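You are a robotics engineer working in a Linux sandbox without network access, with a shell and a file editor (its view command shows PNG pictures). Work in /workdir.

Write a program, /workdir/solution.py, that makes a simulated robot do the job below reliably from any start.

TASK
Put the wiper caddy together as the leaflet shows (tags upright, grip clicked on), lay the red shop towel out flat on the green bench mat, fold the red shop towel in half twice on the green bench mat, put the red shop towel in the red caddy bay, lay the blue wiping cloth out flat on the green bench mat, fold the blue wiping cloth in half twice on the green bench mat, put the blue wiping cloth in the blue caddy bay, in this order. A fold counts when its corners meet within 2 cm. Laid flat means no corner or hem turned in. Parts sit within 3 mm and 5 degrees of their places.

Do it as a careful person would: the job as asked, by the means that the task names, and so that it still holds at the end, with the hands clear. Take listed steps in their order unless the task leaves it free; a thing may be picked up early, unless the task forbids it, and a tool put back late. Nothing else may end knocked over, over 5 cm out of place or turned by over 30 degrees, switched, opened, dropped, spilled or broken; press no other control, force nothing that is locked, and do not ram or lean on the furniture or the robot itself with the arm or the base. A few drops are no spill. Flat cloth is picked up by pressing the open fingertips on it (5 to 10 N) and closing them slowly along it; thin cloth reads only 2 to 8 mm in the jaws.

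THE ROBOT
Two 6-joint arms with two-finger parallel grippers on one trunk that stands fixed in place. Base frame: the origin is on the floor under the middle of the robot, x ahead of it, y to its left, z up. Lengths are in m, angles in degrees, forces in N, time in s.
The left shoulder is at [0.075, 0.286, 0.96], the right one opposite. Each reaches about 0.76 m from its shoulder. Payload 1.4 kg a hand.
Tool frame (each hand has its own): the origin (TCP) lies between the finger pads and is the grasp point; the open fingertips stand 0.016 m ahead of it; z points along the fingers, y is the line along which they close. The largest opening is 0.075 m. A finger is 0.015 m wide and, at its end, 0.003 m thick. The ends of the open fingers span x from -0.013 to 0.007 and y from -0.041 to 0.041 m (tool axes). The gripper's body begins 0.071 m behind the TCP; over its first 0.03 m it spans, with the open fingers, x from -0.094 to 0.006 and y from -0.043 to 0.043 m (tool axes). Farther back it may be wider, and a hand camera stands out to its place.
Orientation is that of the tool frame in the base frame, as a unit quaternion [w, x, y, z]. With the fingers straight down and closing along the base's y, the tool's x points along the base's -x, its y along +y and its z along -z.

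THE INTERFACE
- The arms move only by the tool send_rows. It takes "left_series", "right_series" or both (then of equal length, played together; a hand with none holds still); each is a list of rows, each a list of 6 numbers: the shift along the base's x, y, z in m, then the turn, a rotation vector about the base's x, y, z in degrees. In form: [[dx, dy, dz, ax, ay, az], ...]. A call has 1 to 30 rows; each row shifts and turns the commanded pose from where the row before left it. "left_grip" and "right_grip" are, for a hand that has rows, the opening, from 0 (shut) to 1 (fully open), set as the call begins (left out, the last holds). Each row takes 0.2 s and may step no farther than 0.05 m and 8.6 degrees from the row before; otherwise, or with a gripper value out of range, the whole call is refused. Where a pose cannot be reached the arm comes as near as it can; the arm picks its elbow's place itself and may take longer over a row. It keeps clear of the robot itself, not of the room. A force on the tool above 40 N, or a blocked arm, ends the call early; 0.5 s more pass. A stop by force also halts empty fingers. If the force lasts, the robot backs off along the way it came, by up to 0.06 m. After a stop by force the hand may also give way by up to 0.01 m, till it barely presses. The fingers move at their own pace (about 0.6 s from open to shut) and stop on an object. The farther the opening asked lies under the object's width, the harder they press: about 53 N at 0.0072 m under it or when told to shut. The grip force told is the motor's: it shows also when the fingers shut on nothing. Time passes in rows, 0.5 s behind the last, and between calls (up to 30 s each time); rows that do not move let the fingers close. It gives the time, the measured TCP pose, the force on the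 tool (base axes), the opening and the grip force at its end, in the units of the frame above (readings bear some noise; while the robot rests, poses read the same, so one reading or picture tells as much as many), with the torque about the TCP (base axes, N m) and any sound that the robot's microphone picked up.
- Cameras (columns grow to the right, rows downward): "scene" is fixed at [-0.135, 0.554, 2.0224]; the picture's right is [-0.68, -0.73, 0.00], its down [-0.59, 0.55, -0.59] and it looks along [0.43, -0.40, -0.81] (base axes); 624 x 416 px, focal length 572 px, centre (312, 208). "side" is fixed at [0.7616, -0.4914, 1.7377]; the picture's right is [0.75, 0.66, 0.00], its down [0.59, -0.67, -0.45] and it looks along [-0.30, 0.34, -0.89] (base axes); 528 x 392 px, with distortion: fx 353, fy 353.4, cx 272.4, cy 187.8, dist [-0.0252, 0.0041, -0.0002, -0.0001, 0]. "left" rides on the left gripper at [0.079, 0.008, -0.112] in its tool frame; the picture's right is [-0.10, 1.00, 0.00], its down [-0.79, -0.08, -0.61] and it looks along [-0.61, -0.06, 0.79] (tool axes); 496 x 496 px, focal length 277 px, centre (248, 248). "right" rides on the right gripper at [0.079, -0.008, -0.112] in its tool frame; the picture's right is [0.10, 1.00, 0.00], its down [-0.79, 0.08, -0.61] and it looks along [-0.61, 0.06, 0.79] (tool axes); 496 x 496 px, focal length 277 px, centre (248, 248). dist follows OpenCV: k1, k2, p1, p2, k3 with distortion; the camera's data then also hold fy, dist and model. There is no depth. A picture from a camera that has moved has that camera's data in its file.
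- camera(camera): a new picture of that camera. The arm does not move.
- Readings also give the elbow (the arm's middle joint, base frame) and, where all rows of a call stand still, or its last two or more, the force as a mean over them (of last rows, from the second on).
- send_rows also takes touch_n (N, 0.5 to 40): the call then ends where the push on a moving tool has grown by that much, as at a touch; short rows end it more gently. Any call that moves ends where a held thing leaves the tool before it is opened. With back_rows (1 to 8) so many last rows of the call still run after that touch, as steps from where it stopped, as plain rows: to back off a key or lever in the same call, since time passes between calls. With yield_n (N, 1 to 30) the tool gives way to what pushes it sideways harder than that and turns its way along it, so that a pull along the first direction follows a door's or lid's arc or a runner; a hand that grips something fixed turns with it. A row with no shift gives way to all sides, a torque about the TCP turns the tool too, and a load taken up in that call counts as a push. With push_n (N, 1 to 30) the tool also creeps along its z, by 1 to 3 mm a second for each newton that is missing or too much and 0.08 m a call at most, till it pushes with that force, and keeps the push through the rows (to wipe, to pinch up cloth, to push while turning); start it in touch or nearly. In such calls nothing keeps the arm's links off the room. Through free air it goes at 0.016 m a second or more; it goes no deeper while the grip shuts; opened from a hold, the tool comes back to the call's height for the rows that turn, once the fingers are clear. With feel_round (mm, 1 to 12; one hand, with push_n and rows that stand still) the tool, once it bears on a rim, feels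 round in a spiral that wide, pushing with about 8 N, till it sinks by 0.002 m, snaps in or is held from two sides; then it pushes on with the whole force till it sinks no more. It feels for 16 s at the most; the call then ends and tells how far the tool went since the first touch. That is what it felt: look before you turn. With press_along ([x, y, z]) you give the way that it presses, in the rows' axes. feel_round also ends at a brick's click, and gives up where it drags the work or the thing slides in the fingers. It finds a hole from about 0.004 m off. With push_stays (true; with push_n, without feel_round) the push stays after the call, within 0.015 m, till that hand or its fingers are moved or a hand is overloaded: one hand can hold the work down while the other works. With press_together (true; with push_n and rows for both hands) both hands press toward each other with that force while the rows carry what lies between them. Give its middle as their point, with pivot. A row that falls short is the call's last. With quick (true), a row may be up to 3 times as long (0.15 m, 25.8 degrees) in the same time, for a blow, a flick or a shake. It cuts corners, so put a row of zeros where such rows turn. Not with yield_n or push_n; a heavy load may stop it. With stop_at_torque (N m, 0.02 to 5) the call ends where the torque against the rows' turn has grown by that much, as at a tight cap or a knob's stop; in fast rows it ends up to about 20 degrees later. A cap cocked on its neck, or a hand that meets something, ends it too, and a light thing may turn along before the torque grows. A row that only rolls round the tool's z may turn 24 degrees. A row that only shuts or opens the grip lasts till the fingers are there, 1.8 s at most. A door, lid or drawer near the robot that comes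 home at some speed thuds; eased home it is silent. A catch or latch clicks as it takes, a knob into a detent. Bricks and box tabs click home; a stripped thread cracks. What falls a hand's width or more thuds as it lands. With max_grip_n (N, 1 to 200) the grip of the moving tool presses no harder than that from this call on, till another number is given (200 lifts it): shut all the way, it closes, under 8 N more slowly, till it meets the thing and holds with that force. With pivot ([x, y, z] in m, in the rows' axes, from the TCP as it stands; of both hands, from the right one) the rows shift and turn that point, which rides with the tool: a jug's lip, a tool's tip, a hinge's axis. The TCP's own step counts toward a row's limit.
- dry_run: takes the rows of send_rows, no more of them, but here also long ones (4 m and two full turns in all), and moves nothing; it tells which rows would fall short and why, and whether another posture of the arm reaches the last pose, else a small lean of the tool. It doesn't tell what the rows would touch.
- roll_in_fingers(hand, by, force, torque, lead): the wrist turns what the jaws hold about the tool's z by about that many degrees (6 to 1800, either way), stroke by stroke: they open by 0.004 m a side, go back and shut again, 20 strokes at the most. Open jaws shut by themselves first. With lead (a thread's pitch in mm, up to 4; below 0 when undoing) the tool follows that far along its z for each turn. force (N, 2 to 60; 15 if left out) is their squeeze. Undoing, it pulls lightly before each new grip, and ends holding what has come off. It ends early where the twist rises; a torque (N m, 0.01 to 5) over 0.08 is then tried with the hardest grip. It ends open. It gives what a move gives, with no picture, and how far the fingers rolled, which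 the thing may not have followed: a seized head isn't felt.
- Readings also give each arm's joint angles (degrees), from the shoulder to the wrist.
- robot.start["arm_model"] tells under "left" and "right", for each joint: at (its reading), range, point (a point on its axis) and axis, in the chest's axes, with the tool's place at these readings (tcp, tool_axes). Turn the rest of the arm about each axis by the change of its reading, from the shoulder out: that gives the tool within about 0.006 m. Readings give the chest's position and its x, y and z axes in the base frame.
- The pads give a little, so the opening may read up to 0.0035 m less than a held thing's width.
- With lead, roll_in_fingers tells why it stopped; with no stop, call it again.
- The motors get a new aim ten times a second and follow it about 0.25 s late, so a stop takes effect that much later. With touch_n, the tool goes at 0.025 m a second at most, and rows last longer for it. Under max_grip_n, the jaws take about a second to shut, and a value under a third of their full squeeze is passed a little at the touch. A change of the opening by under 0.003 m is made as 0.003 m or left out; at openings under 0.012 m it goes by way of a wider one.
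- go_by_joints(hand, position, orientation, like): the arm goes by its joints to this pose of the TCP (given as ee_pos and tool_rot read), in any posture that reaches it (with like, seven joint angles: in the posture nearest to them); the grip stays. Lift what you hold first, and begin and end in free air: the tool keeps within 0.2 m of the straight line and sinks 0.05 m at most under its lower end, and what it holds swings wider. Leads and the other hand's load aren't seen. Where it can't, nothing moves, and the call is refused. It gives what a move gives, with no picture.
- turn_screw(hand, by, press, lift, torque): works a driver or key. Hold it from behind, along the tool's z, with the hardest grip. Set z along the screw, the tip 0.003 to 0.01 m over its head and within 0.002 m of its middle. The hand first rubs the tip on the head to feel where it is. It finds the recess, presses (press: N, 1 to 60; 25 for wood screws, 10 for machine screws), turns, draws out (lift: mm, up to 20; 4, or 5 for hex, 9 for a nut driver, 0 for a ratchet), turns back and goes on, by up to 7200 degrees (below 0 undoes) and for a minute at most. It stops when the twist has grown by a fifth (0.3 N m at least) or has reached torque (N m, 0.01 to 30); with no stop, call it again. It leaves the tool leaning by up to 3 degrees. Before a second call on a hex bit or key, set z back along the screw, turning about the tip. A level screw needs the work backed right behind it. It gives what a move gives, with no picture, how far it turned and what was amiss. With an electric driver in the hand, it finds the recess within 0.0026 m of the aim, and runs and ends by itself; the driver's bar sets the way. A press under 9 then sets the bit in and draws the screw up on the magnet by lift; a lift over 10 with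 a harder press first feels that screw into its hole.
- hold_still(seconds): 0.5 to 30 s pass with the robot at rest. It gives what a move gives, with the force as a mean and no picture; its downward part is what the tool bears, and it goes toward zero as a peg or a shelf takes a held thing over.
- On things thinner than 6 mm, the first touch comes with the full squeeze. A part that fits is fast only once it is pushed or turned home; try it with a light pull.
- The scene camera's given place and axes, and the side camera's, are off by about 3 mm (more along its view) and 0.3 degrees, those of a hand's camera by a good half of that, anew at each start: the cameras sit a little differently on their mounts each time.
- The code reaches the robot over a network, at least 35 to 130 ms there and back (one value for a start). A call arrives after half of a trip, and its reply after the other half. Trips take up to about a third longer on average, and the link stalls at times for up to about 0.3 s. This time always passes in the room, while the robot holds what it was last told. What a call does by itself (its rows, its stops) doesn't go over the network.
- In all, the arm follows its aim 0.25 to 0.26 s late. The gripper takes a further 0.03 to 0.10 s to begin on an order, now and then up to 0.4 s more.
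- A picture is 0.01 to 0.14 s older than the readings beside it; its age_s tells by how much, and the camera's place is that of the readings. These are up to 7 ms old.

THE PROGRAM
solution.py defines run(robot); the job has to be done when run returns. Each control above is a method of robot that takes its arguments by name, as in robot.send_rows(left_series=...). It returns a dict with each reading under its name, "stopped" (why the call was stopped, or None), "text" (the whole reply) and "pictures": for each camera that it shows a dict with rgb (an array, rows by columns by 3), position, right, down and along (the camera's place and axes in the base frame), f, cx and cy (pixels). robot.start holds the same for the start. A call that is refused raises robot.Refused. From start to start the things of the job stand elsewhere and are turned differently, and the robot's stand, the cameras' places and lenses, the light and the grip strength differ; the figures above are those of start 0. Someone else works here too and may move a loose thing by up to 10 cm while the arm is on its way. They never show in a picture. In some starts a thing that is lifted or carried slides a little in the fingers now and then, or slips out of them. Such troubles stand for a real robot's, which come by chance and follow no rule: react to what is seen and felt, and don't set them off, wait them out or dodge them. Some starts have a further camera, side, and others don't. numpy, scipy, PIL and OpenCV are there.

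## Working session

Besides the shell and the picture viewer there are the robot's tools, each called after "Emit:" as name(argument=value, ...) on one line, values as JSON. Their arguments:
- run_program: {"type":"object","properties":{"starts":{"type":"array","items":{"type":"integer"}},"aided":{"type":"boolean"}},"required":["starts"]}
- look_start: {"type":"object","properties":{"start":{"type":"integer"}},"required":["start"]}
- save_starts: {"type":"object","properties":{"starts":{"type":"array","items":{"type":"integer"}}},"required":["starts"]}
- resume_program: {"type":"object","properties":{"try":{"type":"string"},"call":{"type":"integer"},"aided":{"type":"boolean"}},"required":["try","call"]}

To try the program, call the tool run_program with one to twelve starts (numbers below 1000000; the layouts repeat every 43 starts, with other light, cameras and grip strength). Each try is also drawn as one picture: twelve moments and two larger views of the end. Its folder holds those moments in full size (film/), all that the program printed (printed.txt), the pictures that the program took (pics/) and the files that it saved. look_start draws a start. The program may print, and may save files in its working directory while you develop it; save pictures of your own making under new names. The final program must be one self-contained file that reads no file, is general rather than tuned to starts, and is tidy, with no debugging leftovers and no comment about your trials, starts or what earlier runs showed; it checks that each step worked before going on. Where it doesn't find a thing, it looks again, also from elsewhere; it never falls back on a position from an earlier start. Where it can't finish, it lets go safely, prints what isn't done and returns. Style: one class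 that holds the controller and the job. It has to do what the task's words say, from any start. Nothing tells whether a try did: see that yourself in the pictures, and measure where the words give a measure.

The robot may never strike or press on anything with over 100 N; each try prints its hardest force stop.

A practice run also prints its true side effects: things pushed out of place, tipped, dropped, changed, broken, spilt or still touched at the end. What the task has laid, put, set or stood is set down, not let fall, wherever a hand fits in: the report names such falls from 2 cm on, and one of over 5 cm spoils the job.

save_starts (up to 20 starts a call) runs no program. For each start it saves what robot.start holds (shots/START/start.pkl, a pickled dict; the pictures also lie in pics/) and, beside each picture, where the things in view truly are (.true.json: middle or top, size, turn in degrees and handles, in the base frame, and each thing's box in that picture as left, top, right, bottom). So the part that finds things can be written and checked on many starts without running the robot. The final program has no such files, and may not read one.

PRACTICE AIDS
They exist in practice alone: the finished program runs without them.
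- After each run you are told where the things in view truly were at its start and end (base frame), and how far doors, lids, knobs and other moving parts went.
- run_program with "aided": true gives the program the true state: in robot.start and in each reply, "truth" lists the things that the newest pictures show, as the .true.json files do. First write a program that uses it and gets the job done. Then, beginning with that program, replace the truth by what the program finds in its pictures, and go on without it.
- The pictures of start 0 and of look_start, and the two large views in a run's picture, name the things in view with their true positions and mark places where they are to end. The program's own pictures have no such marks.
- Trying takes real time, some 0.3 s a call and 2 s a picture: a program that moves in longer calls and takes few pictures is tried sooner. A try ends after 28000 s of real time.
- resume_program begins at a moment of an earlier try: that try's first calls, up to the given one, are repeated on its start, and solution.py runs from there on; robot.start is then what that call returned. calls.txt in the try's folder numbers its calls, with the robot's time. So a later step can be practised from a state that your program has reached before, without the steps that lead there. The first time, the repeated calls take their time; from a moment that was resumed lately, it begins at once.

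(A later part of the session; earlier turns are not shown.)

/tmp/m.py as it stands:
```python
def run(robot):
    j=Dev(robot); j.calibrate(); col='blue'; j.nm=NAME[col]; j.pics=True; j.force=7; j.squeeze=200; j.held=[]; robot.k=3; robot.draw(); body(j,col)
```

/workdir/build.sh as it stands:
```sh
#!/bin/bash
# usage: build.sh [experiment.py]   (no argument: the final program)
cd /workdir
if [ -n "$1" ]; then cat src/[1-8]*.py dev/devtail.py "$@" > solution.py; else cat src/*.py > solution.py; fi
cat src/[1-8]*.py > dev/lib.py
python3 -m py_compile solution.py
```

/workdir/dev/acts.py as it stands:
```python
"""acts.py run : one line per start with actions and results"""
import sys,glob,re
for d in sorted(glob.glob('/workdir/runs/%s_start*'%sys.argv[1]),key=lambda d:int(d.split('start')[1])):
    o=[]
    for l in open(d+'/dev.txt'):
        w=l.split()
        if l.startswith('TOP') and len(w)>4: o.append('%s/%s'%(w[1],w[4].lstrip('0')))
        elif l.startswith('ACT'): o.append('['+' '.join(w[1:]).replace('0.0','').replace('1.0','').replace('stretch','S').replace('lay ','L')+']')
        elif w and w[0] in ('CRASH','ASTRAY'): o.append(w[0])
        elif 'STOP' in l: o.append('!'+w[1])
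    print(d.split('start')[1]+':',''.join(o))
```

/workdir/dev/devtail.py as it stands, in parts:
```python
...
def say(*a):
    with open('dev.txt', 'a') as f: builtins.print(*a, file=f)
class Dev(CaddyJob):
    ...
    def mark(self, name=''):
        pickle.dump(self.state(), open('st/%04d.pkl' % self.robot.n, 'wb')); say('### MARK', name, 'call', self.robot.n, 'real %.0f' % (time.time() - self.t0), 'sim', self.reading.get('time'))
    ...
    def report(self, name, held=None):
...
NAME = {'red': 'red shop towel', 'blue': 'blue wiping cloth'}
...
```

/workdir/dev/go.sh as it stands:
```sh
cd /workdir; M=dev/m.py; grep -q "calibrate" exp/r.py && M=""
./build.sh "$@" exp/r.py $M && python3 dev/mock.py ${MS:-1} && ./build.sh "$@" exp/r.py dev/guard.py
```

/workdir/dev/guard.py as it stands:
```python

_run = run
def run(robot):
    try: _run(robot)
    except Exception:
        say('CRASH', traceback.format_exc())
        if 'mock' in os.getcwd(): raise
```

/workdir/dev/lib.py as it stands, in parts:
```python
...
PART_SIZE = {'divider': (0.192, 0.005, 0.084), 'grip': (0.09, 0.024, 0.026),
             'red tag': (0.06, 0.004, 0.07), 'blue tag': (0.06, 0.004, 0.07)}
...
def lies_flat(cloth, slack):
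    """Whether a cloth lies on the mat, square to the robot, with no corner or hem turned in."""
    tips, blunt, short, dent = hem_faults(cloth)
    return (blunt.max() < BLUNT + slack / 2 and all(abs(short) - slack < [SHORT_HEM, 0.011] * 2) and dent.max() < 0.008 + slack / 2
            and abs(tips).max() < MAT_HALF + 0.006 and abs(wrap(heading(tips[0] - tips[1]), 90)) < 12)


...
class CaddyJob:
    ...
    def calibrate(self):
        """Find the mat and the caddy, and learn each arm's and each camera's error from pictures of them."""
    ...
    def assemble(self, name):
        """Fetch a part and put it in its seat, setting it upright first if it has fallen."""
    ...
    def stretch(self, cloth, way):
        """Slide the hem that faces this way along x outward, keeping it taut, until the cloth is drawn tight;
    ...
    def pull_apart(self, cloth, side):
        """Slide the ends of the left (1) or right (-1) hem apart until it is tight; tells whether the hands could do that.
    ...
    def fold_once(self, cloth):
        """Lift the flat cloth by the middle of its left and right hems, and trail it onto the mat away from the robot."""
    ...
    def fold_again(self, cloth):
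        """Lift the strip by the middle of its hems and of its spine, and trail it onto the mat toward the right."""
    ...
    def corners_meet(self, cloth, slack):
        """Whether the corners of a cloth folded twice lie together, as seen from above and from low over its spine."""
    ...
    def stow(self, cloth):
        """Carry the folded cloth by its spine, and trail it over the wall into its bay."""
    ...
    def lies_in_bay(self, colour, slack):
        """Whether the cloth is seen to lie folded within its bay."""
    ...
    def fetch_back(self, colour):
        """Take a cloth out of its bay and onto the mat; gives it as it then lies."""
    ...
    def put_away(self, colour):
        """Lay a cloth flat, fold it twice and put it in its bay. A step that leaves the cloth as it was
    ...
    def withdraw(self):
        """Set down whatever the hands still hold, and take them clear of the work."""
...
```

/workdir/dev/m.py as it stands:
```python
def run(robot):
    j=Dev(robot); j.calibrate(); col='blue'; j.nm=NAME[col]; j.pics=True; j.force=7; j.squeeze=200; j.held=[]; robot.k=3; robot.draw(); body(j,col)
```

View /workdir/v/a.png

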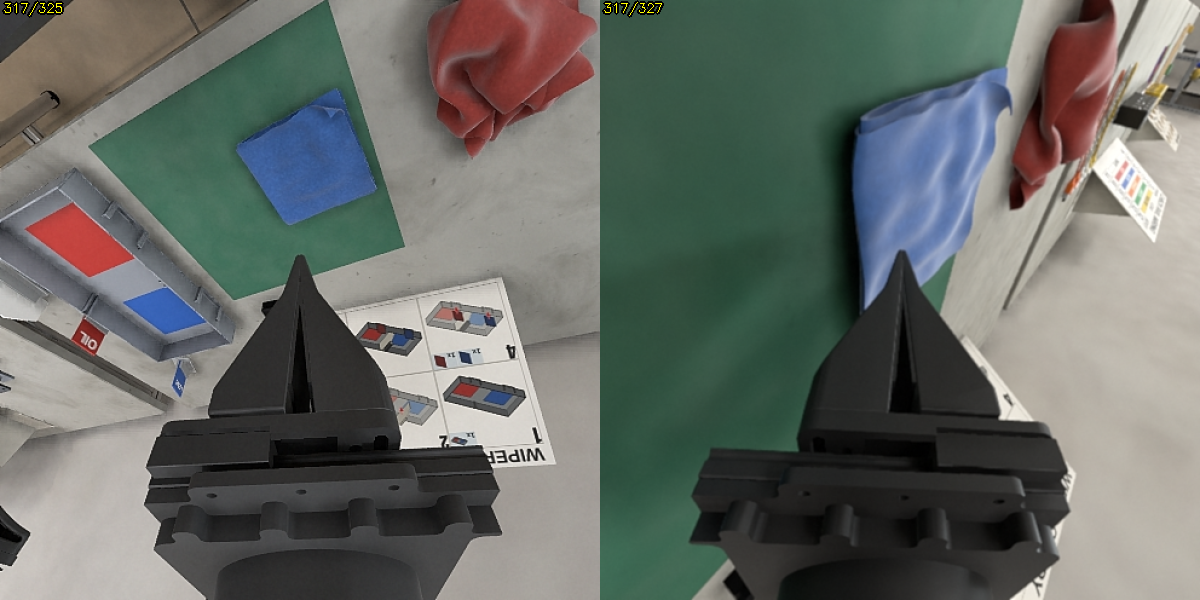

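```bash
cd /workdir; for b in 042 046 055 056 057 064; do echo $b $(ls -d runs/${b}_* | sed 's/.*start//' | awk '{printf "%d ", $1%43}'); done
cat > exp/r.py <<'E'
class Late(BaseException): pass
def run(robot):
    j=Dev(robot); j.calibrate(); j.mark('cal'); mock='mock' in os.getcwd()
    s=int(os.getcwd().split('start')[-1]); j.random=np.random.default_rng(s)
    survey=j.survey
    def timed(c):
        r=survey(c)
        if j.reading['time']>1380 and not j.pics and not (r and lies_flat(r,0.004)) or j.reading['time']>1520: raise Late
        return r
    Dev.survey=lambda self,c: timed(c)
    for n in PART_SIZE:
        try: j.assemble(n); say('DONE',n,j.reading['time']); j.report(n)
        except RuntimeError as e:
            say('ERR',e); j.mark('err'); j.withdraw(); break
    j.mark('assembled')
    try:
        for col in ('red','blue')[mock:]:
            j.nm=NAME[col]; say('ACT',col); j.put_away(col); say('DONE',col,j.reading['time'])
    except (Late,RuntimeError) as e:
        say('END',repr(e))
    if mock:
        cloth=survey(col); j.stretch(cloth,1); j.pull_apart(cloth,1); j.fold_once(cloth); j.fold_again(cloth); j.corners_meet(cloth,0); j.stow(cloth); j.lies_in_bay(col,0); Dev.survey=lambda self,c: survey(c); j.fetch_back(col)
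    j.withdraw()
E
cp exp/r.py exp/batch066.py; bash dev/go.sh; cp -r src bak/src_066
```

```text
042 0 1 16 17 18 2 21 25 27 28 3 8
046 16 17 18 19 21 25 28 0 1 2 3 8
055 0 1 2 3 8 16 17 18 19 21 25 27
056 4 6 7 9 10 11 12 13 14 20 22 23
057 0 1 2 3 8 16 17 18 19 21 25 27
064 0 1 2 3 5 8 16 17 18 19 21 27
ok sim 1511 real 397
```

Emit:
run_program(starts=[392,402,411,413,416,417,418,415,398,399,400,412], aided=true)

```text
start 392: the program ran to its end; ended at 1220 s after 734 calls; force stops 0; side effects: none; picture: runs/066_start392/film.png
truly, at the start (base frame, m): divider middle [0.345, -0.498, 0.788], turned -18.0 degrees; red tag middle [0.503, -0.491, 0.781], turned 26.0 degrees; blue tag middle [0.649, -0.48, 0.781], turned 24.0 degrees; carry grip middle [0.64, -0.113, 0.753], turned -71.0 degrees; red shop towel middle [0.369, 0.295, 0.758], its own corners [[0.407, 0.318, 0.741], [0.469, 0.277, 0.746], [0.279, 0.305, 0.741], [0.321, 0.371, 0.741]], 28% lying open; green bench mat top [0.425, 0.0, 0.742], turned -90.0 degrees; red caddy bay top [0.368, -0.305, 0.744], turned -90.0 degrees; blue wiping cloth middle [0.628, 0.333, 0.756], its own corners [[0.552, 0.291, 0.741], [0.594, 0.234, 0.763], [0.634, 0.239, 0.745], [0.624, 0.455, 0.741]], 23% lying open; blue caddy bay top [0.562, -0.305, 0.744], turned -90.0 degrees; divider stand middle [0.345, -0.498, 0.753], turned -18.0 degrees; first tag stand middle [0.503, -0.491, 0.753], turned 26.0 degrees; wiper caddy middle [0.465, -0.301, 0.765], turned -90.0 degrees
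truly, at the end (base frame, m): divider middle [0.465, -0.305, 0.786], turned -90.0 degrees; red tag middle [0.365, -0.202, 0.779], turned 0.0 degrees; blue tag middle [0.718, -0.423, 0.742], turned -12.0 degrees; carry grip middle [0.465, -0.305, 0.827], turned -90.0 degrees; red shop towel middle [0.367, -0.283, 0.749], its own corners [[0.297, -0.223, 0.746], [0.304, -0.215, 0.745], [0.302, -0.213, 0.749], [0.311, -0.213, 0.752]], 26% lying open; green bench mat top [0.425, 0.0, 0.742], turned -90.0 degrees; red caddy bay top [0.368, -0.305, 0.744], turned -90.0 degrees; blue wiping cloth middle [0.563, -0.286, 0.749], its own corners [[0.503, -0.218, 0.752], [0.5, -0.218, 0.757], [0.492, -0.223, 0.75], [0.502, -0.223, 0.745]], 27% lying open; blue caddy bay top [0.562, -0.305, 0.744], turned -90.0 degrees; divider stand middle [0.345, -0.498, 0.753], turned -18.0 degrees; wiper caddy middle [0.465, -0.301, 0.765], turned -90.0 degrees; first tag stand middle [0.503, -0.492, 0.753], turned 27.0 degrees

start 402: the program ran to its end; ended at 1498 s after 937 calls; force stops 0; side effects: none; picture: runs/066_start402/film.png
truly, at the start (base frame, m): divider middle [0.359, -0.469, 0.788], turned -3.0 degrees; red tag middle [0.514, -0.452, 0.781], turned -2.0 degrees; blue tag middle [0.667, -0.447, 0.781], turned -8.0 degrees; carry grip middle [0.628, -0.066, 0.753], turned -89.0 degrees; red shop towel middle [0.373, 0.269, 0.756], its own corners [[0.406, 0.252, 0.741], [0.431, 0.199, 0.743], [0.281, 0.306, 0.741], [0.35, 0.364, 0.749]], 26% lying open; green bench mat top [0.425, 0.0, 0.742], turned -90.0 degrees; red caddy bay top [0.368, -0.305, 0.744], turned -90.0 degrees; blue wiping cloth middle [0.604, 0.3, 0.757], its own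 corners [[0.538, 0.275, 0.741], [0.624, 0.214, 0.741], [0.59, 0.188, 0.781], [0.567, 0.423, 0.741]], 28% lying open; blue caddy bay top [0.562, -0.305, 0.744], turned -90.0 degrees; divider stand middle [0.359, -0.469, 0.753], turned -3.0 degrees; first tag stand middle [0.514, -0.452, 0.753], turned -2.0 degrees; wiper caddy middle [0.465, -0.301, 0.765], turned -90.0 degrees
truly, at the end (base frame, m): divider middle [0.464, -0.305, 0.786], turned -90.0 degrees; red tag middle [0.365, -0.202, 0.779], turned 0.0 degrees; blue tag middle [0.564, -0.202, 0.779], turned 0.0 degrees; carry grip middle [0.464, -0.305, 0.827], turned 90.0 degrees; red shop towel middle [0.377, -0.276, 0.751], its own corners [[0.326, -0.209, 0.775], [0.33, -0.209, 0.771], [0.323, -0.209, 0.766], [0.322, -0.226, 0.767]], 25% lying open; green bench mat top [0.425, 0.0, 0.742], turned -90.0 degrees; red caddy bay top [0.368, -0.305, 0.744], turned -90.0 degrees; blue wiping cloth middle [0.563, -0.296, 0.748], its own corners [[0.498, -0.233, 0.745], [0.507, -0.226, 0.757], [0.498, -0.225, 0.749], [0.504, -0.225, 0.745]], 26% lying open; blue caddy bay top [0.562, -0.305, 0.744], turned -90.0 degrees; divider stand middle [0.359, -0.467, 0.753], turned -2.0 degrees; wiper caddy middle [0.465, -0.301, 0.765], turned -90.0 degrees; first tag stand middle [0.514, -0.451, 0.753], turned -2.0 degrees

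start 411: the program ran to its end; ended at 1397 s after 800 calls; force stops 0; side effects: none; picture: runs/066_start411/film.png
truly, at the start (base frame, m): divider middle [0.375, -0.492, 0.788], turned 10.0 degrees; red tag middle [0.527, -0.463, 0.781], turned -8.0 degrees; blue tag middle [0.737, -0.398, 0.781], turned -34.0 degrees; carry grip middle [0.623, -0.018, 0.753], turned 125.0 degrees; red shop towel middle [0.384, 0.289, 0.759], its own corners [[0.43, 0.308, 0.741], [0.467, 0.236, 0.749], [0.29, 0.313, 0.741], [0.346, 0.361, 0.751]], 26% lying open; green bench mat top [0.425, 0.0, 0.742], turned -90.0 degrees; red caddy bay top [0.368, -0.305, 0.744], turned -90.0 degrees; blue wiping cloth middle [0.612, 0.342, 0.758], its own corners [[0.546, 0.3, 0.741], [0.615, 0.25, 0.741], [0.61, 0.242, 0.778], [0.606, 0.462, 0.741]], 23% lying open; blue caddy bay top [0.562, -0.305, 0.744], turned -90.0 degrees; divider stand middle [0.375, -0.492, 0.753], turned 10.0 degrees; wiper caddy middle [0.465, -0.301, 0.765], turned -90.0 degrees; first tag stand middle [0.527, -0.463, 0.753], turned -8.0 degrees
truly, at the end (base frame, m): divider middle [0.465, -0.304, 0.786], turned 90.0 degrees; red tag middle [0.365, -0.203, 0.779], turned 0.0 degrees; blue tag middle [0.565, -0.203, 0.779], turned 0.0 degrees; carry grip middle [0.465, -0.304, 0.827], turned 90.0 degrees; red shop towel middle [0.388, 0.005, 0.747], its own corners [[0.502, 0.145, 0.743], [0.496, -0.118, 0.743], [0.284, -0.12, 0.745], [0.299, 0.131, 0.755]], 80% lying open; green bench mat top [0.425, 0.0, 0.742], turned -90.0 degrees; red caddy bay top [0.368, -0.305, 0.744], turned -90.0 degrees; blue wiping cloth middle [0.612, 0.342, 0.758], its own corners [[0.546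, 0.3, 0.741], [0.615, 0.25, 0.741], [0.61, 0.242, 0.778], [0.606, 0.462, 0.741]], 23% lying open; blue caddy bay top [0.562, -0.305, 0.744], turned -90.0 degrees; divider stand middle [0.374, -0.49, 0.753], turned 10.0 degrees; wiper caddy middle [0.465, -0.301, 0.765], turned -90.0 degrees; first tag stand middle [0.527, -0.463, 0.753], turned -8.0 degrees

start 413: the program ran to its end; ended at 1395 s after 825 calls; force stops 0; side effects: none; picture: runs/066_start413/film.png
truly, at the start (base frame, m): divider middle [0.366, -0.489, 0.788], turned 7.0 degrees; red tag middle [0.528, -0.483, 0.781], turned 14.0 degrees; blue tag middle [0.65, -0.455, 0.781], turned -16.0 degrees; carry grip middle [0.665, -0.045, 0.753], turned 147.0 degrees; red shop towel middle [0.385, 0.375, 0.758], its own corners [[0.422, 0.397, 0.741], [0.473, 0.332, 0.743], [0.272, 0.348, 0.741], [0.334, 0.449, 0.743]], 26% lying open; green bench mat top [0.425, 0.0, 0.742], turned -90.0 degrees; red caddy bay top [0.368, -0.305, 0.744], turned -90.0 degrees; blue wiping cloth middle [0.583, 0.349, 0.759], its own corners [[0.525, 0.334, 0.741], [0.578, 0.25, 0.741], [0.587, 0.265, 0.753], [0.568, 0.464, 0.741]], 22% lying open; blue caddy bay top [0.562, -0.305, 0.744], turned -90.0 degrees; divider stand middle [0.366, -0.489, 0.753], turned 7.0 degrees; wiper caddy middle [0.465, -0.301, 0.765], turned -90.0 degrees; first tag stand middle [0.528, -0.483, 0.753], turned 14.0 degrees
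truly, at the end (base frame, m): divider middle [0.464, -0.307, 0.786], turned -90.0 degrees; red tag middle [0.364, -0.205, 0.779], turned 0.0 degrees; blue tag middle [0.563, -0.203, 0.779], turned 0.0 degrees; carry grip middle [0.464, -0.307, 0.827], turned 91.0 degrees; red shop towel middle [0.36, -0.298, 0.752], its own corners [[0.295, -0.225, 0.746], [0.317, -0.223, 0.745], [0.327, -0.233, 0.745], [0.299, -0.23, 0.749]], 26% lying open; green bench mat top [0.425, 0.0, 0.742], turned -90.0 degrees; red caddy bay top [0.367, -0.308, 0.744], turned -90.0 degrees; blue wiping cloth middle [0.556, -0.299, 0.75], its own corners [[0.493, -0.229, 0.745], [0.506, -0.228, 0.745], [0.495, -0.236, 0.745], [0.496, -0.232, 0.75]], 26% lying open; blue caddy bay top [0.561, -0.306, 0.744], turned -90.0 degrees; divider stand middle [0.365, -0.488, 0.753], turned 7.0 degrees; wiper caddy middle [0.464, -0.303, 0.765], turned -90.0 degrees; first tag stand middle [0.528, -0.483, 0.753], turned 14.0 degrees

start 416: the program ran to its end; ended at 1403 s after 840 calls; force stops 2, the hardest at 40 N; side effects: none; picture: runs/066_start416/film.png
truly, at the start (base frame, m): divider middle [0.366, -0.473, 0.788], turned 18.0 degrees; red tag middle [0.51, -0.446, 0.781], turned -2.0 degrees; blue tag middle [0.66, -0.478, 0.781], turned 2.0 degrees; carry grip middle [0.623, -0.021, 0.754], turned 25.0 degrees; red shop towel middle [0.315, 0.284, 0.757], its own corners [[0.36, 0.305, 0.741], [0.404, 0.237, 0.749], [0.221, 0.252, 0.695], [0.286, 0.368, 0.756]], 27% lying open; green bench mat top [0.425, 0.0, 0.742], turned -90.0 degrees; red caddy bay top [0.368, -0.305, 0.744], turned -90.0 degrees; blue wiping cloth middle [0.57, 0.339, 0.76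], its own corners [[0.511, 0.28, 0.741], [0.589, 0.243, 0.743], [0.605, 0.252, 0.741], [0.503, 0.435, 0.741]], 23% lying open; blue caddy bay top [0.562, -0.305, 0.744], turned -90.0 degrees; divider stand middle [0.366, -0.473, 0.753], turned 18.0 degrees; first tag stand middle [0.51, -0.446, 0.753], turned -2.0 degrees; wiper caddy middle [0.465, -0.301, 0.765], turned -90.0 degrees
truly, at the end (base frame, m): divider middle [0.465, -0.306, 0.786], turned -90.0 degrees; red tag middle [0.365, -0.203, 0.779], turned 0.0 degrees; blue tag middle [0.565, -0.203, 0.779], turned 0.0 degrees; carry grip middle [0.465, -0.306, 0.827], turned -90.0 degrees; red shop towel middle [0.37, -0.003, 0.746], its own corners [[0.487, -0.125, 0.743], [0.496, 0.129, 0.747], [0.295, 0.135, 0.744], [0.271, -0.132, 0.743]], 81% lying open; green bench mat top [0.425, 0.0, 0.742], turned -90.0 degrees; red caddy bay top [0.368, -0.305, 0.744], turned -90.0 degrees; blue wiping cloth middle [0.57, 0.339, 0.76], its own corners [[0.511, 0.28, 0.741], [0.589, 0.243, 0.743], [0.605, 0.252, 0.741], [0.503, 0.435, 0.741]], 23% lying open; blue caddy bay top [0.562, -0.305, 0.744], turned -90.0 degrees; divider stand middle [0.366, -0.471, 0.753], turned 19.0 degrees; wiper caddy middle [0.465, -0.301, 0.765], turned -90.0 degrees; first tag stand middle [0.51, -0.445, 0.753], turned -1.0 degrees

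start 417: the program ran to its end; ended at 1084 s after 645 calls; force stops 1, the hardest at 40 N; side effects: none; picture: runs/066_start417/film.png
truly, at the start (base frame, m): divider middle [0.36, -0.456, 0.788], turned -4.0 degrees; red tag middle [0.507, -0.445, 0.781], turned 0.0 degrees; blue tag middle [0.525, -0.524, 0.781], turned 3.0 degrees; carry grip middle [0.646, -0.086, 0.753], turned -91.0 degrees; red shop towel middle [0.381, 0.259, 0.757], its own corners [[0.421, 0.28, 0.741], [0.488, 0.247, 0.749], [0.274, 0.23, 0.741], [0.349, 0.345, 0.752]], 29% lying open; green bench mat top [0.425, 0.0, 0.742], turned -90.0 degrees; red caddy bay top [0.368, -0.305, 0.744], turned -90.0 degrees; blue wiping cloth middle [0.613, 0.355, 0.761], its own corners [[0.527, 0.336, 0.741], [0.601, 0.276, 0.741], [0.592, 0.272, 0.767], [0.65, 0.473, 0.741]], 22% lying open; blue caddy bay top [0.562, -0.305, 0.744], turned -90.0 degrees; divider stand middle [0.36, -0.456, 0.753], turned -4.0 degrees; first tag stand middle [0.507, -0.446, 0.753], turned 0.0 degrees; second tag stand middle [0.525, -0.524, 0.753], turned 3.0 degrees; wiper caddy middle [0.465, -0.301, 0.765], turned -90.0 degrees
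truly, at the end (base frame, m): divider middle [0.465, -0.305, 0.786], turned 90.0 degrees; red tag middle [0.365, -0.202, 0.779], turned 0.0 degrees; blue tag middle [0.565, -0.203, 0.779], turned 0.0 degrees; carry grip middle [0.465, -0.305, 0.827], turned 90.0 degrees; red shop towel middle [0.37, -0.281, 0.751], its own corners [[0.319, -0.209, 0.766], [0.314, -0.213, 0.745], [0.301, -0.226, 0.759], [0.318, -0.209, 0.768]], 26% lying open; green bench mat top [0.425, 0.0, 0.742], turned -90.0 degrees; red caddy bay top [0.368, -0.305, 0.744], turned -90.0 degrees; blue wiping cloth middle [0.562, -0.294, 0.748], its own corners [[0.497, -0.224, 0.747], [0.514, -0.237, 0.746], [0.494, -0.233, 0.745], [0.503, -0.227, 0.754]], 26% lying open; blue caddy bay top [0.562, -0.305, 0.744], turned -90.0 degrees; divider stand middle [0.36, -0.456, 0.753], turned -3.0 degrees; wiper caddy middle [0.465, -0.301, 0.765], turned -90.0 degrees; first tag stand middle [0.507, -0.445, 0.753], turned -2.0 degrees; second tag stand middle [0.524, -0.522, 0.753], turned 3.0 degrees

start 418: the program ran to its end; ended at 1393 s after 798 calls; force stops 1, the hardest at 40 N; side effects: none; picture: runs/066_start418/film.png
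truly, at the start (base frame, m): divider middle [0.343, -0.492, 0.788], turned -27.0 degrees; red tag middle [0.486, -0.472, 0.781], turned -3.0 degrees; blue tag middle [0.743, -0.365, 0.781], turned -23.0 degrees; carry grip middle [0.667, -0.036, 0.753], turned -88.0 degrees; red shop towel middle [0.363, 0.287, 0.757], its own corners [[0.406, 0.311, 0.741], [0.457, 0.253, 0.744], [0.26, 0.268, 0.741], [0.318, 0.351, 0.741]], 27% lying open; green bench mat top [0.425, 0.0, 0.742], turned -90.0 degrees; red caddy bay top [0.368, -0.305, 0.744], turned -90.0 degrees; blue wiping cloth middle [0.591, 0.337, 0.759], its own corners [[0.523, 0.321, 0.741], [0.558, 0.248, 0.741], [0.553, 0.265, 0.816], [0.6, 0.468, 0.741]], 25% lying open; blue caddy bay top [0.562, -0.305, 0.744], turned -90.0 degrees; divider stand middle [0.343, -0.492, 0.753], turned -27.0 degrees; first tag stand middle [0.486, -0.472, 0.753], turned -3.0 degrees; wiper caddy middle [0.465, -0.301, 0.765], turned -90.0 degrees
truly, at the end (base frame, m): divider middle [0.465, -0.306, 0.786], turned -90.0 degrees; red tag middle [0.365, -0.203, 0.779], turned 0.0 degrees; blue tag middle [0.564, -0.202, 0.779], turned 0.0 degrees; carry grip middle [0.465, -0.306, 0.827], turned 90.0 degrees; red shop towel middle [0.487, 0.004, 0.75], its own corners [[0.36, 0.115, 0.753], [0.588, 0.076, 0.743], [0.603, -0.033, 0.741], [0.443, -0.083, 0.756]], 51% lying open; green bench mat top [0.425, 0.0, 0.742], turned -90.0 degrees; red caddy bay top [0.368, -0.305, 0.744], turned -90.0 degrees; blue wiping cloth middle [0.591, 0.337, 0.759], its own corners [[0.523, 0.321, 0.741], [0.558, 0.248, 0.741], [0.553, 0.265, 0.816], [0.6, 0.468, 0.741]], 25% lying open; blue caddy bay top [0.562, -0.305, 0.744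], turned -90.0 degrees; divider stand middle [0.343, -0.491, 0.753], turned -27.0 degrees; first tag stand middle [0.486, -0.467, 0.753], turned -3.0 degrees; wiper caddy middle [0.465, -0.301, 0.765], turned -90.0 degrees

start 415: the program ran to its end; ended at 1433 s after 839 calls; force stops 1, the hardest at 40 N; side effects: none; picture: runs/066_start415/film.png
truly, at the start (base frame, m): divider middle [0.354, -0.472, 0.788], turned 20.0 degrees; red tag middle [0.53, -0.485, 0.781], turned 10.0 degrees; blue tag middle [0.641, -0.478, 0.781], turned 5.0 degrees; carry grip middle [0.646, -0.051, 0.753], turned 96.0 degrees; red shop towel middle [0.33, 0.334, 0.755], its own corners [[0.39, 0.343, 0.741], [0.423, 0.262, 0.75], [0.245, 0.337, 0.741], [0.293, 0.409, 0.741]], 33% lying open; green bench mat top [0.425, 0.0, 0.742], turned -90.0 degrees; red caddy bay top [0.368, -0.305, 0.744], turned -90.0 degrees; blue wiping cloth middle [0.542, 0.362, 0.757], its own corners [[0.471, 0.375, 0.741], [0.509, 0.274, 0.741], [0.483, 0.285, 0.785], [0.562, 0.489, 0.741]], 28% lying open; blue caddy bay top [0.562, -0.305, 0.744], turned -90.0 degrees; divider stand middle [0.354, -0.472, 0.753], turned 20.0 degrees; wiper caddy middle [0.465, -0.301, 0.765], turned -90.0 degrees; first tag stand middle [0.53, -0.485, 0.753], turned 10.0 degrees
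truly, at the end (base frame, m): divider middle [0.464, -0.305, 0.786], turned -90.0 degrees; red tag middle [0.365, -0.202, 0.779], turned 0.0 degrees; blue tag middle [0.565, -0.203, 0.779], turned 0.0 degrees; carry grip middle [0.464, -0.305, 0.827], turned -90.0 degrees; red shop towel middle [0.365, -0.294, 0.748], its own corners [[0.305, -0.226, 0.757], [0.305, -0.221, 0.749], [0.302, -0.223, 0.748], [0.306, -0.23, 0.745]], 26% lying open; green bench mat top [0.425, 0.0, 0.742], turned -90.0 degrees; red caddy bay top [0.368, -0.305, 0.744], turned -90.0 degrees; blue wiping cloth middle [0.48, 0.011, 0.746], its own corners [[0.369, 0.162, 0.746], [0.517, 0.124, 0.748], [0.545, -0.142, 0.746], [0.351, -0.101, 0.753]], 78% lying open; blue caddy bay top [0.562, -0.305, 0.744], turned -90.0 degrees; divider stand middle [0.353, -0.469, 0.753], turned 20.0 degrees; wiper caddy middle [0.465, -0.301, 0.765], turned -90.0 degrees; first tag stand middle [0.529, -0.482, 0.753], turned 10.0 degrees

start 398: the program ran to its end; ended at 1436 s after 838 calls; force stops 0; side effects: none; picture: runs/066_start398/film.png
truly, at the start (base frame, m): divider middle [0.337, -0.658, 0.788], turned -2.0 degrees; red tag middle [0.47, -0.605, 0.781], turned 0.0 degrees; blue tag middle [0.666, -0.546, 0.781], turned 14.0 degrees; carry grip middle [0.558, -0.149, 0.754], turned 38.0 degrees; red shop towel middle [0.29, 0.139, 0.758], its own corners [[0.323, 0.156, 0.741], [0.377, 0.097, 0.752], [0.219, 0.121, 0.741], [0.235, 0.208, 0.741]], 25% lying open; green bench mat top [0.375, -0.15, 0.742], turned -90.0 degrees; red caddy bay top [0.318, -0.455, 0.744], turned -90.0 degrees; blue wiping cloth middle [0.537, 0.19, 0.759], its own corners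 [[0.464, 0.213, 0.741], [0.496, 0.116, 0.742], [0.506, 0.188, 0.773], [0.559, 0.326, 0.741]], 30% lying open; blue caddy bay top [0.512, -0.455, 0.744], turned -90.0 degrees; divider stand middle [0.337, -0.658, 0.753], turned -2.0 degrees; wiper caddy middle [0.415, -0.451, 0.765], turned -90.0 degrees; first tag stand middle [0.47, -0.605, 0.753], turned 0.0 degrees
truly, at the end (base frame, m): divider middle [0.415, -0.456, 0.786], turned -90.0 degrees; red tag middle [0.315, -0.352, 0.779], turned 0.0 degrees; blue tag middle [0.514, -0.352, 0.78], turned 0.0 degrees; carry grip middle [0.415, -0.456, 0.827], turned -90.0 degrees; red shop towel middle [0.345, -0.152, 0.745], its own corners [[0.465, -0.291, 0.749], [0.472, -0.023, 0.749], [0.244, -0.015, 0.75], [0.25, -0.284, 0.743]], 80% lying open; green bench mat top [0.375, -0.15, 0.742], turned -90.0 degrees; red caddy bay top [0.318, -0.455, 0.744], turned -90.0 degrees; blue wiping cloth middle [0.536, 0.19, 0.757], its own corners [[0.466, 0.216, 0.741], [0.499, 0.111, 0.742], [0.45, 0.1, 0.741], [0.566, 0.328, 0.741]], 34% lying open; blue caddy bay top [0.512, -0.455, 0.744], turned -90.0 degrees; wiper caddy middle [0.415, -0.451, 0.765], turned -90.0 degrees; divider stand middle [0.337, -0.656, 0.753], turned -2.0 degrees; orange lead middle [0.43, 0.625, 0.743]; first tag stand middle [0.469, -0.603, 0.753], turned 0.0 degrees; orange plug middle [0.562, 0.602, 0.747], turned -90.0 degrees; orange plug middle [0.562, 0.647, 0.747], turned -90.0 degrees

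start 399: the program ran to its end; ended at 706 s after 477 calls; force stops 0; side effects: none; picture: runs/066_start399/film.png
truly, at the start (base frame, m): divider middle [0.31, -0.51, 0.788], turned -6.0 degrees; red tag middle [0.479, -0.507, 0.781], turned 5.0 degrees; blue tag middle [0.67, -0.414, 0.781], turned 12.0 degrees; carry grip middle [0.565, -0.155, 0.754], turned 166.0 degrees; red shop towel middle [0.29, 0.32, 0.761], its own corners [[0.331, 0.339, 0.741], [0.385, 0.285, 0.752], [0.196, 0.32, 0.742], [0.237, 0.397, 0.747]], 28% lying open; green bench mat top [0.375, -0.05, 0.742], turned -90.0 degrees; red caddy bay top [0.318, -0.355, 0.744], turned -90.0 degrees; blue wiping cloth middle [0.504, 0.309, 0.76], its own corners [[0.419, 0.313, 0.741], [0.452, 0.236, 0.741], [0.481, 0.221, 0.743], [0.548, 0.42, 0.741]], 22% lying open; blue caddy bay top [0.512, -0.355, 0.744], turned -90.0 degrees; divider stand middle [0.31, -0.51, 0.753], turned -6.0 degrees; first tag stand middle [0.479, -0.507, 0.753], turned 5.0 degrees; wiper caddy middle [0.415, -0.351, 0.765], turned -90.0 degrees; return spring middle [0.385, -0.903, 0.746], turned -90.0 degrees
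truly, at the end (base frame, m): divider middle [0.415, -0.355, 0.786], turned -90.0 degrees; red tag middle [0.315, -0.252, 0.779], turned 0.0 degrees; blue tag middle [0.515, -0.252, 0.779], turned 0.0 degrees; carry grip middle [0.415, -0.355, 0.827], turned 90.0 degrees; red shop towel middle [0.316, -0.333, 0.749], its own corners [[0.255, -0.261, 0.755], [0.258, -0.262, 0.749], [0.247, -0.271, 0.745], [0.263, -0.266, 0.756]], 27% lying open; green bench mat top [0.375, -0.05, 0.742], turned -90.0 degrees; red caddy bay top [0.318, -0.355, 0.744], turned -90.0 degrees; blue wiping cloth middle [0.514, -0.333, 0.749], its own corners [[0.456, -0.262, 0.746], [0.456, -0.268, 0.745], [0.452, -0.263, 0.755], [0.453, -0.263, 0.75]], 26% lying open; blue caddy bay top [0.512, -0.355, 0.744], turned -90.0 degrees; divider stand middle [0.31, -0.509, 0.753], turned -6.0 degrees; wiper caddy middle [0.415, -0.351, 0.765], turned -90.0 degrees; first tag stand middle [0.479, -0.506, 0.753], turned 5.0 degrees; orange lead middle [0.43, 0.725, 0.743]

start 400: the program ran to its end; ended at 1386 s after 833 calls; force stops 0; side effects: none; picture: runs/066_start400/film.png
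truly, at the start (base frame, m): divider middle [0.371, -0.51, 0.788], turned 1.0 degrees; red tag middle [0.523, -0.524, 0.781], turned 0.0 degrees; blue tag middle [0.722, -0.489, 0.781], turned 23.0 degrees; carry grip middle [0.62, -0.061, 0.753], turned 115.0 degrees; red shop towel middle [0.372, 0.242, 0.757], its own corners [[0.409, 0.259, 0.741], [0.454, 0.201, 0.743], [0.275, 0.244, 0.741], [0.325, 0.312, 0.741]], 24% lying open; green bench mat top [0.425, -0.05, 0.742], turned -90.0 degrees; red caddy bay top [0.368, -0.355, 0.744], turned -90.0 degrees; blue wiping cloth middle [0.59, 0.275, 0.763], its own corners [[0.53, 0.265, 0.741], [0.567, 0.183, 0.741], [0.581, 0.192, 0.761], [0.611, 0.396, 0.741]], 22% lying open; blue caddy bay top [0.562, -0.355, 0.744], turned -90.0 degrees; divider stand middle [0.371, -0.51, 0.753], turned 1.0 degrees; wiper caddy middle [0.465, -0.351, 0.765], turned -90.0 degrees; first tag stand middle [0.523, -0.524, 0.753], turned 0.0 degrees
truly, at the end (base frame, m): divider middle [0.465, -0.355, 0.786], turned -90.0 degrees; red tag middle [0.364, -0.253, 0.779], turned 0.0 degrees; blue tag middle [0.565, -0.252, 0.779], turned 0.0 degrees; carry grip middle [0.465, -0.355, 0.827], turned -90.0 degrees; red shop towel middle [0.37, -0.334, 0.749], its own corners [[0.316, -0.26, 0.746], [0.311, -0.266, 0.746], [0.313, -0.262, 0.749], [0.318, -0.259, 0.748]], 26% lying open; green bench mat top [0.425, -0.05, 0.742], turned -90.0 degrees; red caddy bay top [0.368, -0.355, 0.744], turned -90.0 degrees; blue wiping cloth middle [0.506, -0.072, 0.752], its own corners [[0.428, -0.19, 0.744], [0.386, 0.022, 0.743], [0.539, 0.069, 0.759], [0.551, -0.187, 0.743]], 54% lying open; blue caddy bay top [0.562, -0.355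, 0.744], turned -90.0 degrees; divider stand middle [0.371, -0.51, 0.753], turned 1.0 degrees; wiper caddy middle [0.465, -0.351, 0.765], turned -90.0 degrees; first tag stand middle [0.523, -0.526, 0.753], turned 0.0 degrees; orange lead middle [0.48, 0.725, 0.743]

start 412: the program ran to its end; ended at 1385 s after 799 calls; force stops 0; side effects: none; picture: runs/066_start412/film.png
truly, at the start (base frame, m): divider middle [0.299, -0.62, 0.788], turned -2.0 degrees; red tag middle [0.466, -0.648, 0.781], turned 16.0 degrees; blue tag middle [0.569, -0.656, 0.781], turned -9.0 degrees; carry grip middle [0.683, -0.477, 0.753], turned -32.0 degrees; red shop towel middle [0.307, 0.226, 0.758], its own corners [[0.351, 0.25, 0.741], [0.395, 0.189, 0.747], [0.206, 0.239, 0.741], [0.276, 0.302, 0.743]], 25% lying open; green bench mat top [0.375, -0.15, 0.742], turned -90.0 degrees; red caddy bay top [0.318, -0.455, 0.744], turned -90.0 degrees; blue wiping cloth middle [0.528, 0.186, 0.758], its own corners [[0.465, 0.168, 0.741], [0.54, 0.091, 0.742], [0.527, 0.085, 0.759], [0.496, 0.288, 0.741]], 23% lying open; blue caddy bay top [0.512, -0.455, 0.744], turned -90.0 degrees; divider stand middle [0.299, -0.62, 0.753], turned -2.0 degrees; wiper caddy middle [0.415, -0.451, 0.765], turned -90.0 degrees; first tag stand middle [0.466, -0.648, 0.753], turned 16.0 degrees
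truly, at the end (base frame, m): divider middle [0.414, -0.458, 0.786], turned -89.0 degrees; red tag middle [0.312, -0.356, 0.779], turned -179.0 degrees; blue tag middle [0.513, -0.353, 0.779], turned 1.0 degrees; carry grip middle [0.414, -0.458, 0.827], turned -89.0 degrees; red shop towel middle [0.307, -0.453, 0.749], its own corners [[0.25, -0.379, 0.748], [0.252, -0.38, 0.75], [0.243, -0.384, 0.752], [0.248, -0.388, 0.745]], 27% lying open; green bench mat top [0.375, -0.15, 0.742], turned -90.0 degrees; red caddy bay top [0.317, -0.459, 0.744], turned -89.0 degrees; blue wiping cloth middle [0.343, -0.146, 0.747], its own corners [[0.244, -0.286, 0.745], [0.245, -0.029, 0.76], [0.457, 0.001, 0.743], [0.469, -0.269, 0.743]], 79% lying open; blue caddy bay top [0.511, -0.456, 0.744], turned -89.0 degrees; wiper caddy middle [0.414, -0.454, 0.765], turned -89.0 degrees; divider stand middle [0.299, -0.618, 0.753], turned -2.0 degrees; first tag stand middle [0.467, -0.649, 0.753], turned 21.0 degrees
```

```bash
cd /workdir; python3 dev/acts.py 066; for d in runs/066_start*; do echo $d $(grep -c CRASH $d/dev.txt) $(grep "^DONE\|^ERR\|^END" $d/dev.txt | tr '\n' ' '); done
```

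```text
392: !move_on!fly[red]206/.28218/.3[L1]234/.33[L-1]!pinch250/.29[L-1]263/.47[L1]!unpinch279/.8[S -1]289/.99[fold1]301/.51[fold2]361/.25[stow][blue]391/.23403/.29[L-1]417/.43[L1]432/.37[L-1]444/.29[L1]!unpinch463/.41[L-1]479/.68[C 1]491/.71[S -1]501/.96[S 1]510/.99[P -1]519/.98[L-1 T]!unpinch533/.79[S 1]543/.77[S -1]551/.87[L1]!unpinch570/.81[S -1]580/.97[S 1]589/.95[P -1]599/.95[C 1]610/.81[S -1]620/1.0[fold1]632/.52[L-1]!unpinch645/.88[S 1]654/1.0[fold1]666/.53[fold2]707/.27[stow]
398: [red]174/.25186/.23[L-1]199/.31[L1]214/.57[L1]226/.63[L1]238/.58[C -1]246/.76[S 1]253/.95[S -1]261/.94[L-1]275/.78[S 1]282/.89[S -1]290/.94[P 1]297/.94[C 1]306/.8[S -1]314/.98[S 1]321/1.0[fold1]333/.5[fold2]374/.26[L-1]389/.18403/.21417/.19429/.33[L-1]441/.39[L1]455/.65[L-1]469/.75[C 1]478/.76[S -1]486/.97[S 1]493/.98[fold1]505/.5[fold2]546/.25[L-1]562/.49[L1]578/.77[L-1]591/.86[S 1]598/.98[fold1]610/.5[fold2]641/.46[L1 T]656/.78[S -1]664/.81[S 1]671/.83[L-1]684/.85[S 1]691/.97[S -1]699/.99[C 1]708/.79[S -1]716/.99[S 1]723/.98[P 1]731/.99[fold1]743/.5[L-1]756/.82[C 1]765/.76[S -1]773/.98[S 1]780/1.0[fold1]792/.5[fold2]823/.47[L-1]837/.8
399: ASTRAY[red]182/.28194/.32[L-1]207/.41[L1]221/.65[L-1]235/.82[S 1]242/.99[fold1]254/.5[fold2]298/.26[stow][blue]328/.22340/.35[L1]354/.65[S -1]362/.91[S 1]369/.87[L-1]390/.85[S 1]397/.99[fold1]409/.5[fold2]450/.27[stow]
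400: [red]190/.24202/.27[L-1]215/.52[L1]229/.79[S -1]237/.98[fold1]249/.5[fold2]291/.26[stow][blue]321/.22333/.33[L-1]348/.47[L-1]362/.55[L1]378/.81[C -1]388/.87[S 1]396/.97[S -1]404/1.0[fold1]416/.51[fold2]458/.27[L-1]478/.42[L1]497/.5[L-1]!unpinch510/.82[S 1]518/.96[S -1]526/.97[C -1]536/.83[S 1]543/1.0[fold1]555/.53[L1 T]569/.76[S -1]577/.76[S 1]585/.79[L-1]598/.86[S 1]605/.99[fold1]617/.51[fold2]658/.27[L-1]670/.53[L1]689/.8[S -1]697/.83[S 1]706/.92[P 1]716/.94[P -1]726/.94[S 1]735/.98[fold1]747/.51[fold2]789/.27[L-1]801/.47[L1]817/.48[L1]832/.54
402: [red]170/.26182/.18[L1]200/.39[L-1]217/.41[L1]234/.35[L1]251/.35[L-1]267/.74[L1]282/.8[C -1]292/.79[S 1]301/.98[fold1]313/.51[fold2]354/.25[L-1]366/.57[L1]385/.79[S -1]393/.8[S 1]403/.92[P 1]411/.95[P -1]419/.96[C 1]430/.77[S -1]440/.98[fold1]452/.51[fold2]493/.26[L-1]505/.59[L1]532/.76[C -1]542/.73[L1]557/.8[S -1]567/1.0[fold1]579/.5[fold2]620/.26[stow][blue]650/.28662/.32[L-1]680/.29[L1]696/.33[L1]711/.32[L1]727/.44[L-1]747/.45[L-1]!follow761/.5[L1]777/.79[S -1]787/.99[fold1]799/.52[fold2]833/.47[L-1]847/.84[S 1]856/1.0[fold1]868/.53[fold2]910/.26[stow]
411: [red]176/.26188/.3[L-1]201/.71[C 1]212/.65[L-1]230/.83[C 1]241/.81[S -1]251/1.0[S 1]260/1.0[fold1]272/.51[fold2]315/.48[L-1]329/.84[S 1]338/1.0[S -1]347/1.0[fold1]359/.5[fold2]400/.26[L-1]416/.61[L1]431/.8[L-1]444/.79[L1]458/.87[S -1]468/.94[L-1]481/.85[S 1]490/.99[S -1]500/1.0[C 1]511/.82[S -1]521/.98[fold1]533/.5[L1 T]548/.75[C -1]556/.54[L1]571/.6[C -1]580/.51[L1]594/.58[L1]610/.57[L1]624/.45[L1]638/.47[L-1]651/.57[L1]666/.6[L-1]680/.79[L1]696/.81[S -1]706/.9[S 1]716/.92[P -1]725/.97[C -1]733/.77[L-1 T]746/.77[C 1]757/.6[S -1]767/.81[S 1]776/.85[L1]791/.85[C -1]799/.8
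412: [red]174/.25186/.25[L1]205/.53[L-1]218/.51[L1]232/.61[L-1]245/.74[L1]261/.81[S -1]270/1.0[fold1]282/.5[fold2]320/.46[L-1]334/.83[S 1]343/1.0[fold1]355/.51[fold2]395/.25[stow][blue]425/.23437/.21[L-1]453/.32[L1]470/.79[L-1]484/.82[S 1]493/.99[S -1]502/.99[fold1]514/.5[L1 T]529/.76[S -1]536/.79[S 1]545/.82[L-1]558/.84[S 1]567/.97[S -1]574/.97[fold1]586/.51[L-1]599/.84[S 1]608/1.0[fold1]620/.5[fold2]662/.28[L-1]674/.6[L1]!pinch684/.61[L-1]696/.56[L-1]!pinch706/.56[L-1]724/.45[L1]743/.73[C -1]753/.59[S 1]762/.84[L-1]775/.79[L1]!unpinch789/.79[C -1]798/.79
413: [red]187/.26199/.22[L-1]212/.3[L1]231/.48[L-1]244/.66[S 1]252/.94[S -1]259/.95[P 1]269/.92[P -1]279/.94[S 1]288/.96[C 1]299/.77[S -1]309/1.0[fold1]321/.52[fold2]358/.46[L-1]373/.82[S 1]382/1.0[fold1]394/.52[fold2]429/.45[L-1]444/.85[S 1]453/1.0[fold1]465/.53[fold2]506/.28[stow][blue]536/.22548/.16[L-1]560/.21[L1]578/.46[L-1]!unpinch600/.62[L1]616/.8[S -1]626/.94[S 1]635/.93[P 1]645/.96[fold1]657/.51[L-1]!unpinch670/.82[S 1]680/.91[S -1]690/.93[L1]705/.72[L-1]!unpinch719/.75[S 1]728/.91[C -1]736/.8[S 1]745/.98[fold1]757/.51[fold2]798/.26[stow]
415: !slide[red]220/.33232/.23[L1]245/.72[L-1]259/.75[L1]273/.83[C -1]282/.75[L-1]296/.81[S 1]304/.84[C -1]312/.77[S 1]320/.88[S -1]327/.91[L1]340/.82[S -1]348/1.0[fold1]360/.51[fold2]407/.26[stow][blue]437/.28449/.22[L1]465/.36[L-1]478/.42[L1]493/.72[L-1]!let_go506/.83[L1]ASTRAY522/.81[S -1]530/1.0[S 1]537/.98[fold1]549/.51[L-1]562/.88[S 1]569/.95[S -1]577/.95[fold1]589/.5[fold2]627/.24[L-1]639/.24[L1]654/.22[L1]669/.26[L1]688/.36[L-1]!let_go702/.62[L1]717/.7[L1]733/.57[L-1]!unpinch751/.81[L-1]764/.76[S 1]771/.94[S -1]778/.93[P 1]785/.94[P -1]792/.95[C 1]801/.8[S -1]809/1.0[fold1]821/.5[L1 T]ASTRAY838/.78
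416: [red]174/.27186/.22[L1]ASTRAY205/.37[L-1]218/.65[L1]ASTRAY236/.84[C -1]246/.81[S 1]253/.96[S -1]261/.99[L-1 T]274/.76[C 1]283/.57[L-1]300/.57[L1]315/.72[C -1]325/.76[C 1]334/.79[S -1]342/.98[S 1]ASTRAY351/1.0[fold1]363/.52[fold2]394/.46[L-1]409/.82[S 1]416/.99[fold1]428/.5[fold2]473/.45[L-1]488/.84[S 1]496/.94[S -1]503/.95[L1]518/.82[S -1]526/1.0[fold1]538/.5[fold2]ASTRAY578/.27[L-1]594/.53[L1]607/.7[L-1]!pinch617/.7[L1]632/.71[S -1]640/.74[S 1]!slide649/.81[L-1]662/.67[L-1]676/.68[L1]691/.77[L-1]706/.68[L1]721/.76[L-1]!unpinch735/.73[L1]749/.75[L-1]770/.8[L1]ASTRAY788/.83[S -1]796/.96[C 1]805/.8[S -1]813/.98[fold1]825/.51[L-1]839/.81
417: [red]174/.29186/.3[L-1]!pinch200/.29[L-1]214/.39[L1]230/.78[S -1]240/.96[S 1]249/.98[P 1]259/.89[P -1]269/.9[C 1]280/.84[S -1]288/1.0[S 1]295/1.0[fold1]307/.51[fold2]348/.26[L-1]360/.59[L1]378/.82[S -1]386/1.0[fold1]398/.5[fold2]440/.27[stow][blue]470/.22482/.32[L-1]496/.47[L1]509/.71[L-1]523/.81[S 1]!slide530/.9[S -1]538/.88[P 1]545/.92[C 1]554/.79[S -1]562/.98[fold1]574/.51[fold2]616/.27[stow]ASTRAY
418: [red]174/.27186/.29[L-1]202/.55[L1]216/.51[L-1]231/.78[L1]247/.8[S -1]257/.96[S 1]266/.99[fold1]278/.52[fold2]320/.26[L-1]336/.51[L-1]349/.65[L1]363/.77[L-1]377/.85[S 1]!slide384/.9[S -1]392/.91[P 1]399/.95[C 1]410/.82[C -1]420/.75[S 1]429/.99[S -1]439/.98[L1]454/.36[L1]476/.46[L-1]494/.72[S 1]502/.84[L1]521/.78[C -1]531/.75[L-1]545/.82[S 1]552/.99[C -1]562/.77[S 1]571/.99[S -1]581/1.0[L-1 T]594/.79[S 1]602/.77[S -1]610/.84[L1]623/.78[S -1]631/.95[S 1]638/.97[P 1]646/.95[fold1]658/.5[L-1]671/.8[S 1]678/.98[S -1]686/.97[P 1]694/.95[P -1]701/.96[S -1]709/.96[fold1]721/.5[fold2]768/.25[L-1]784/.5[L1]797/.51
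runs/066_start392 0 DONE divider 95.2 DONE grip 244.8 DONE red tag 284.4 ERR the blue tag has fallen where it cannot be reached DONE red 621.6 DONE blue 1217.3
runs/066_start398 0 DONE divider 98.1 DONE grip 160.9 DONE red tag 201.9 DONE blue tag 251.6 END Late()
runs/066_start399 0 DONE divider 94.5 DONE grip 163.2 DONE red tag 201.7 DONE blue tag 241.4 DONE red 470.9 DONE blue 703.8
runs/066_start400 0 DONE divider 118.8 DONE grip 185.7 DONE red tag 224.1 DONE blue tag 274.9 DONE red 482.8 END Late()
runs/066_start402 0 DONE divider 94.4 DONE grip 166.2 DONE red tag 204.1 DONE blue tag 244.5 DONE red 1027.9 DONE blue 1495.2
runs/066_start411 0 DONE divider 98.1 DONE grip 173.9 DONE red tag 213.0 DONE blue tag 263.7 END Late()
runs/066_start412 0 DONE divider 97.5 DONE grip 163.1 DONE red tag 209.3 DONE blue tag 258.1 DONE red 676.8 END Late()
runs/066_start413 0 DONE divider 124.1 DONE grip 196.0 DONE red tag 236.4 DONE blue tag 277.7 DONE red 858.4 DONE blue 1391.5
runs/066_start415 0 DONE divider 94.3 DONE grip 255.1 DONE red tag 293.3 DONE blue tag 333.4 DONE red 684.8 END Late()
runs/066_start416 0 DONE divider 95.4 DONE grip 161.6 DONE red tag 199.1 DONE blue tag 239.1 END Late()
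runs/066_start417 0 DONE divider 101.3 DONE grip 177.4 DONE red tag 218.1 DONE blue tag 269.6 DONE red 778.2 DONE blue 1080.6
runs/066_start418 0 DONE divider 94.6 DONE grip 171.7 DONE red tag 211.7 DONE blue tag 263.7 END Late()
```

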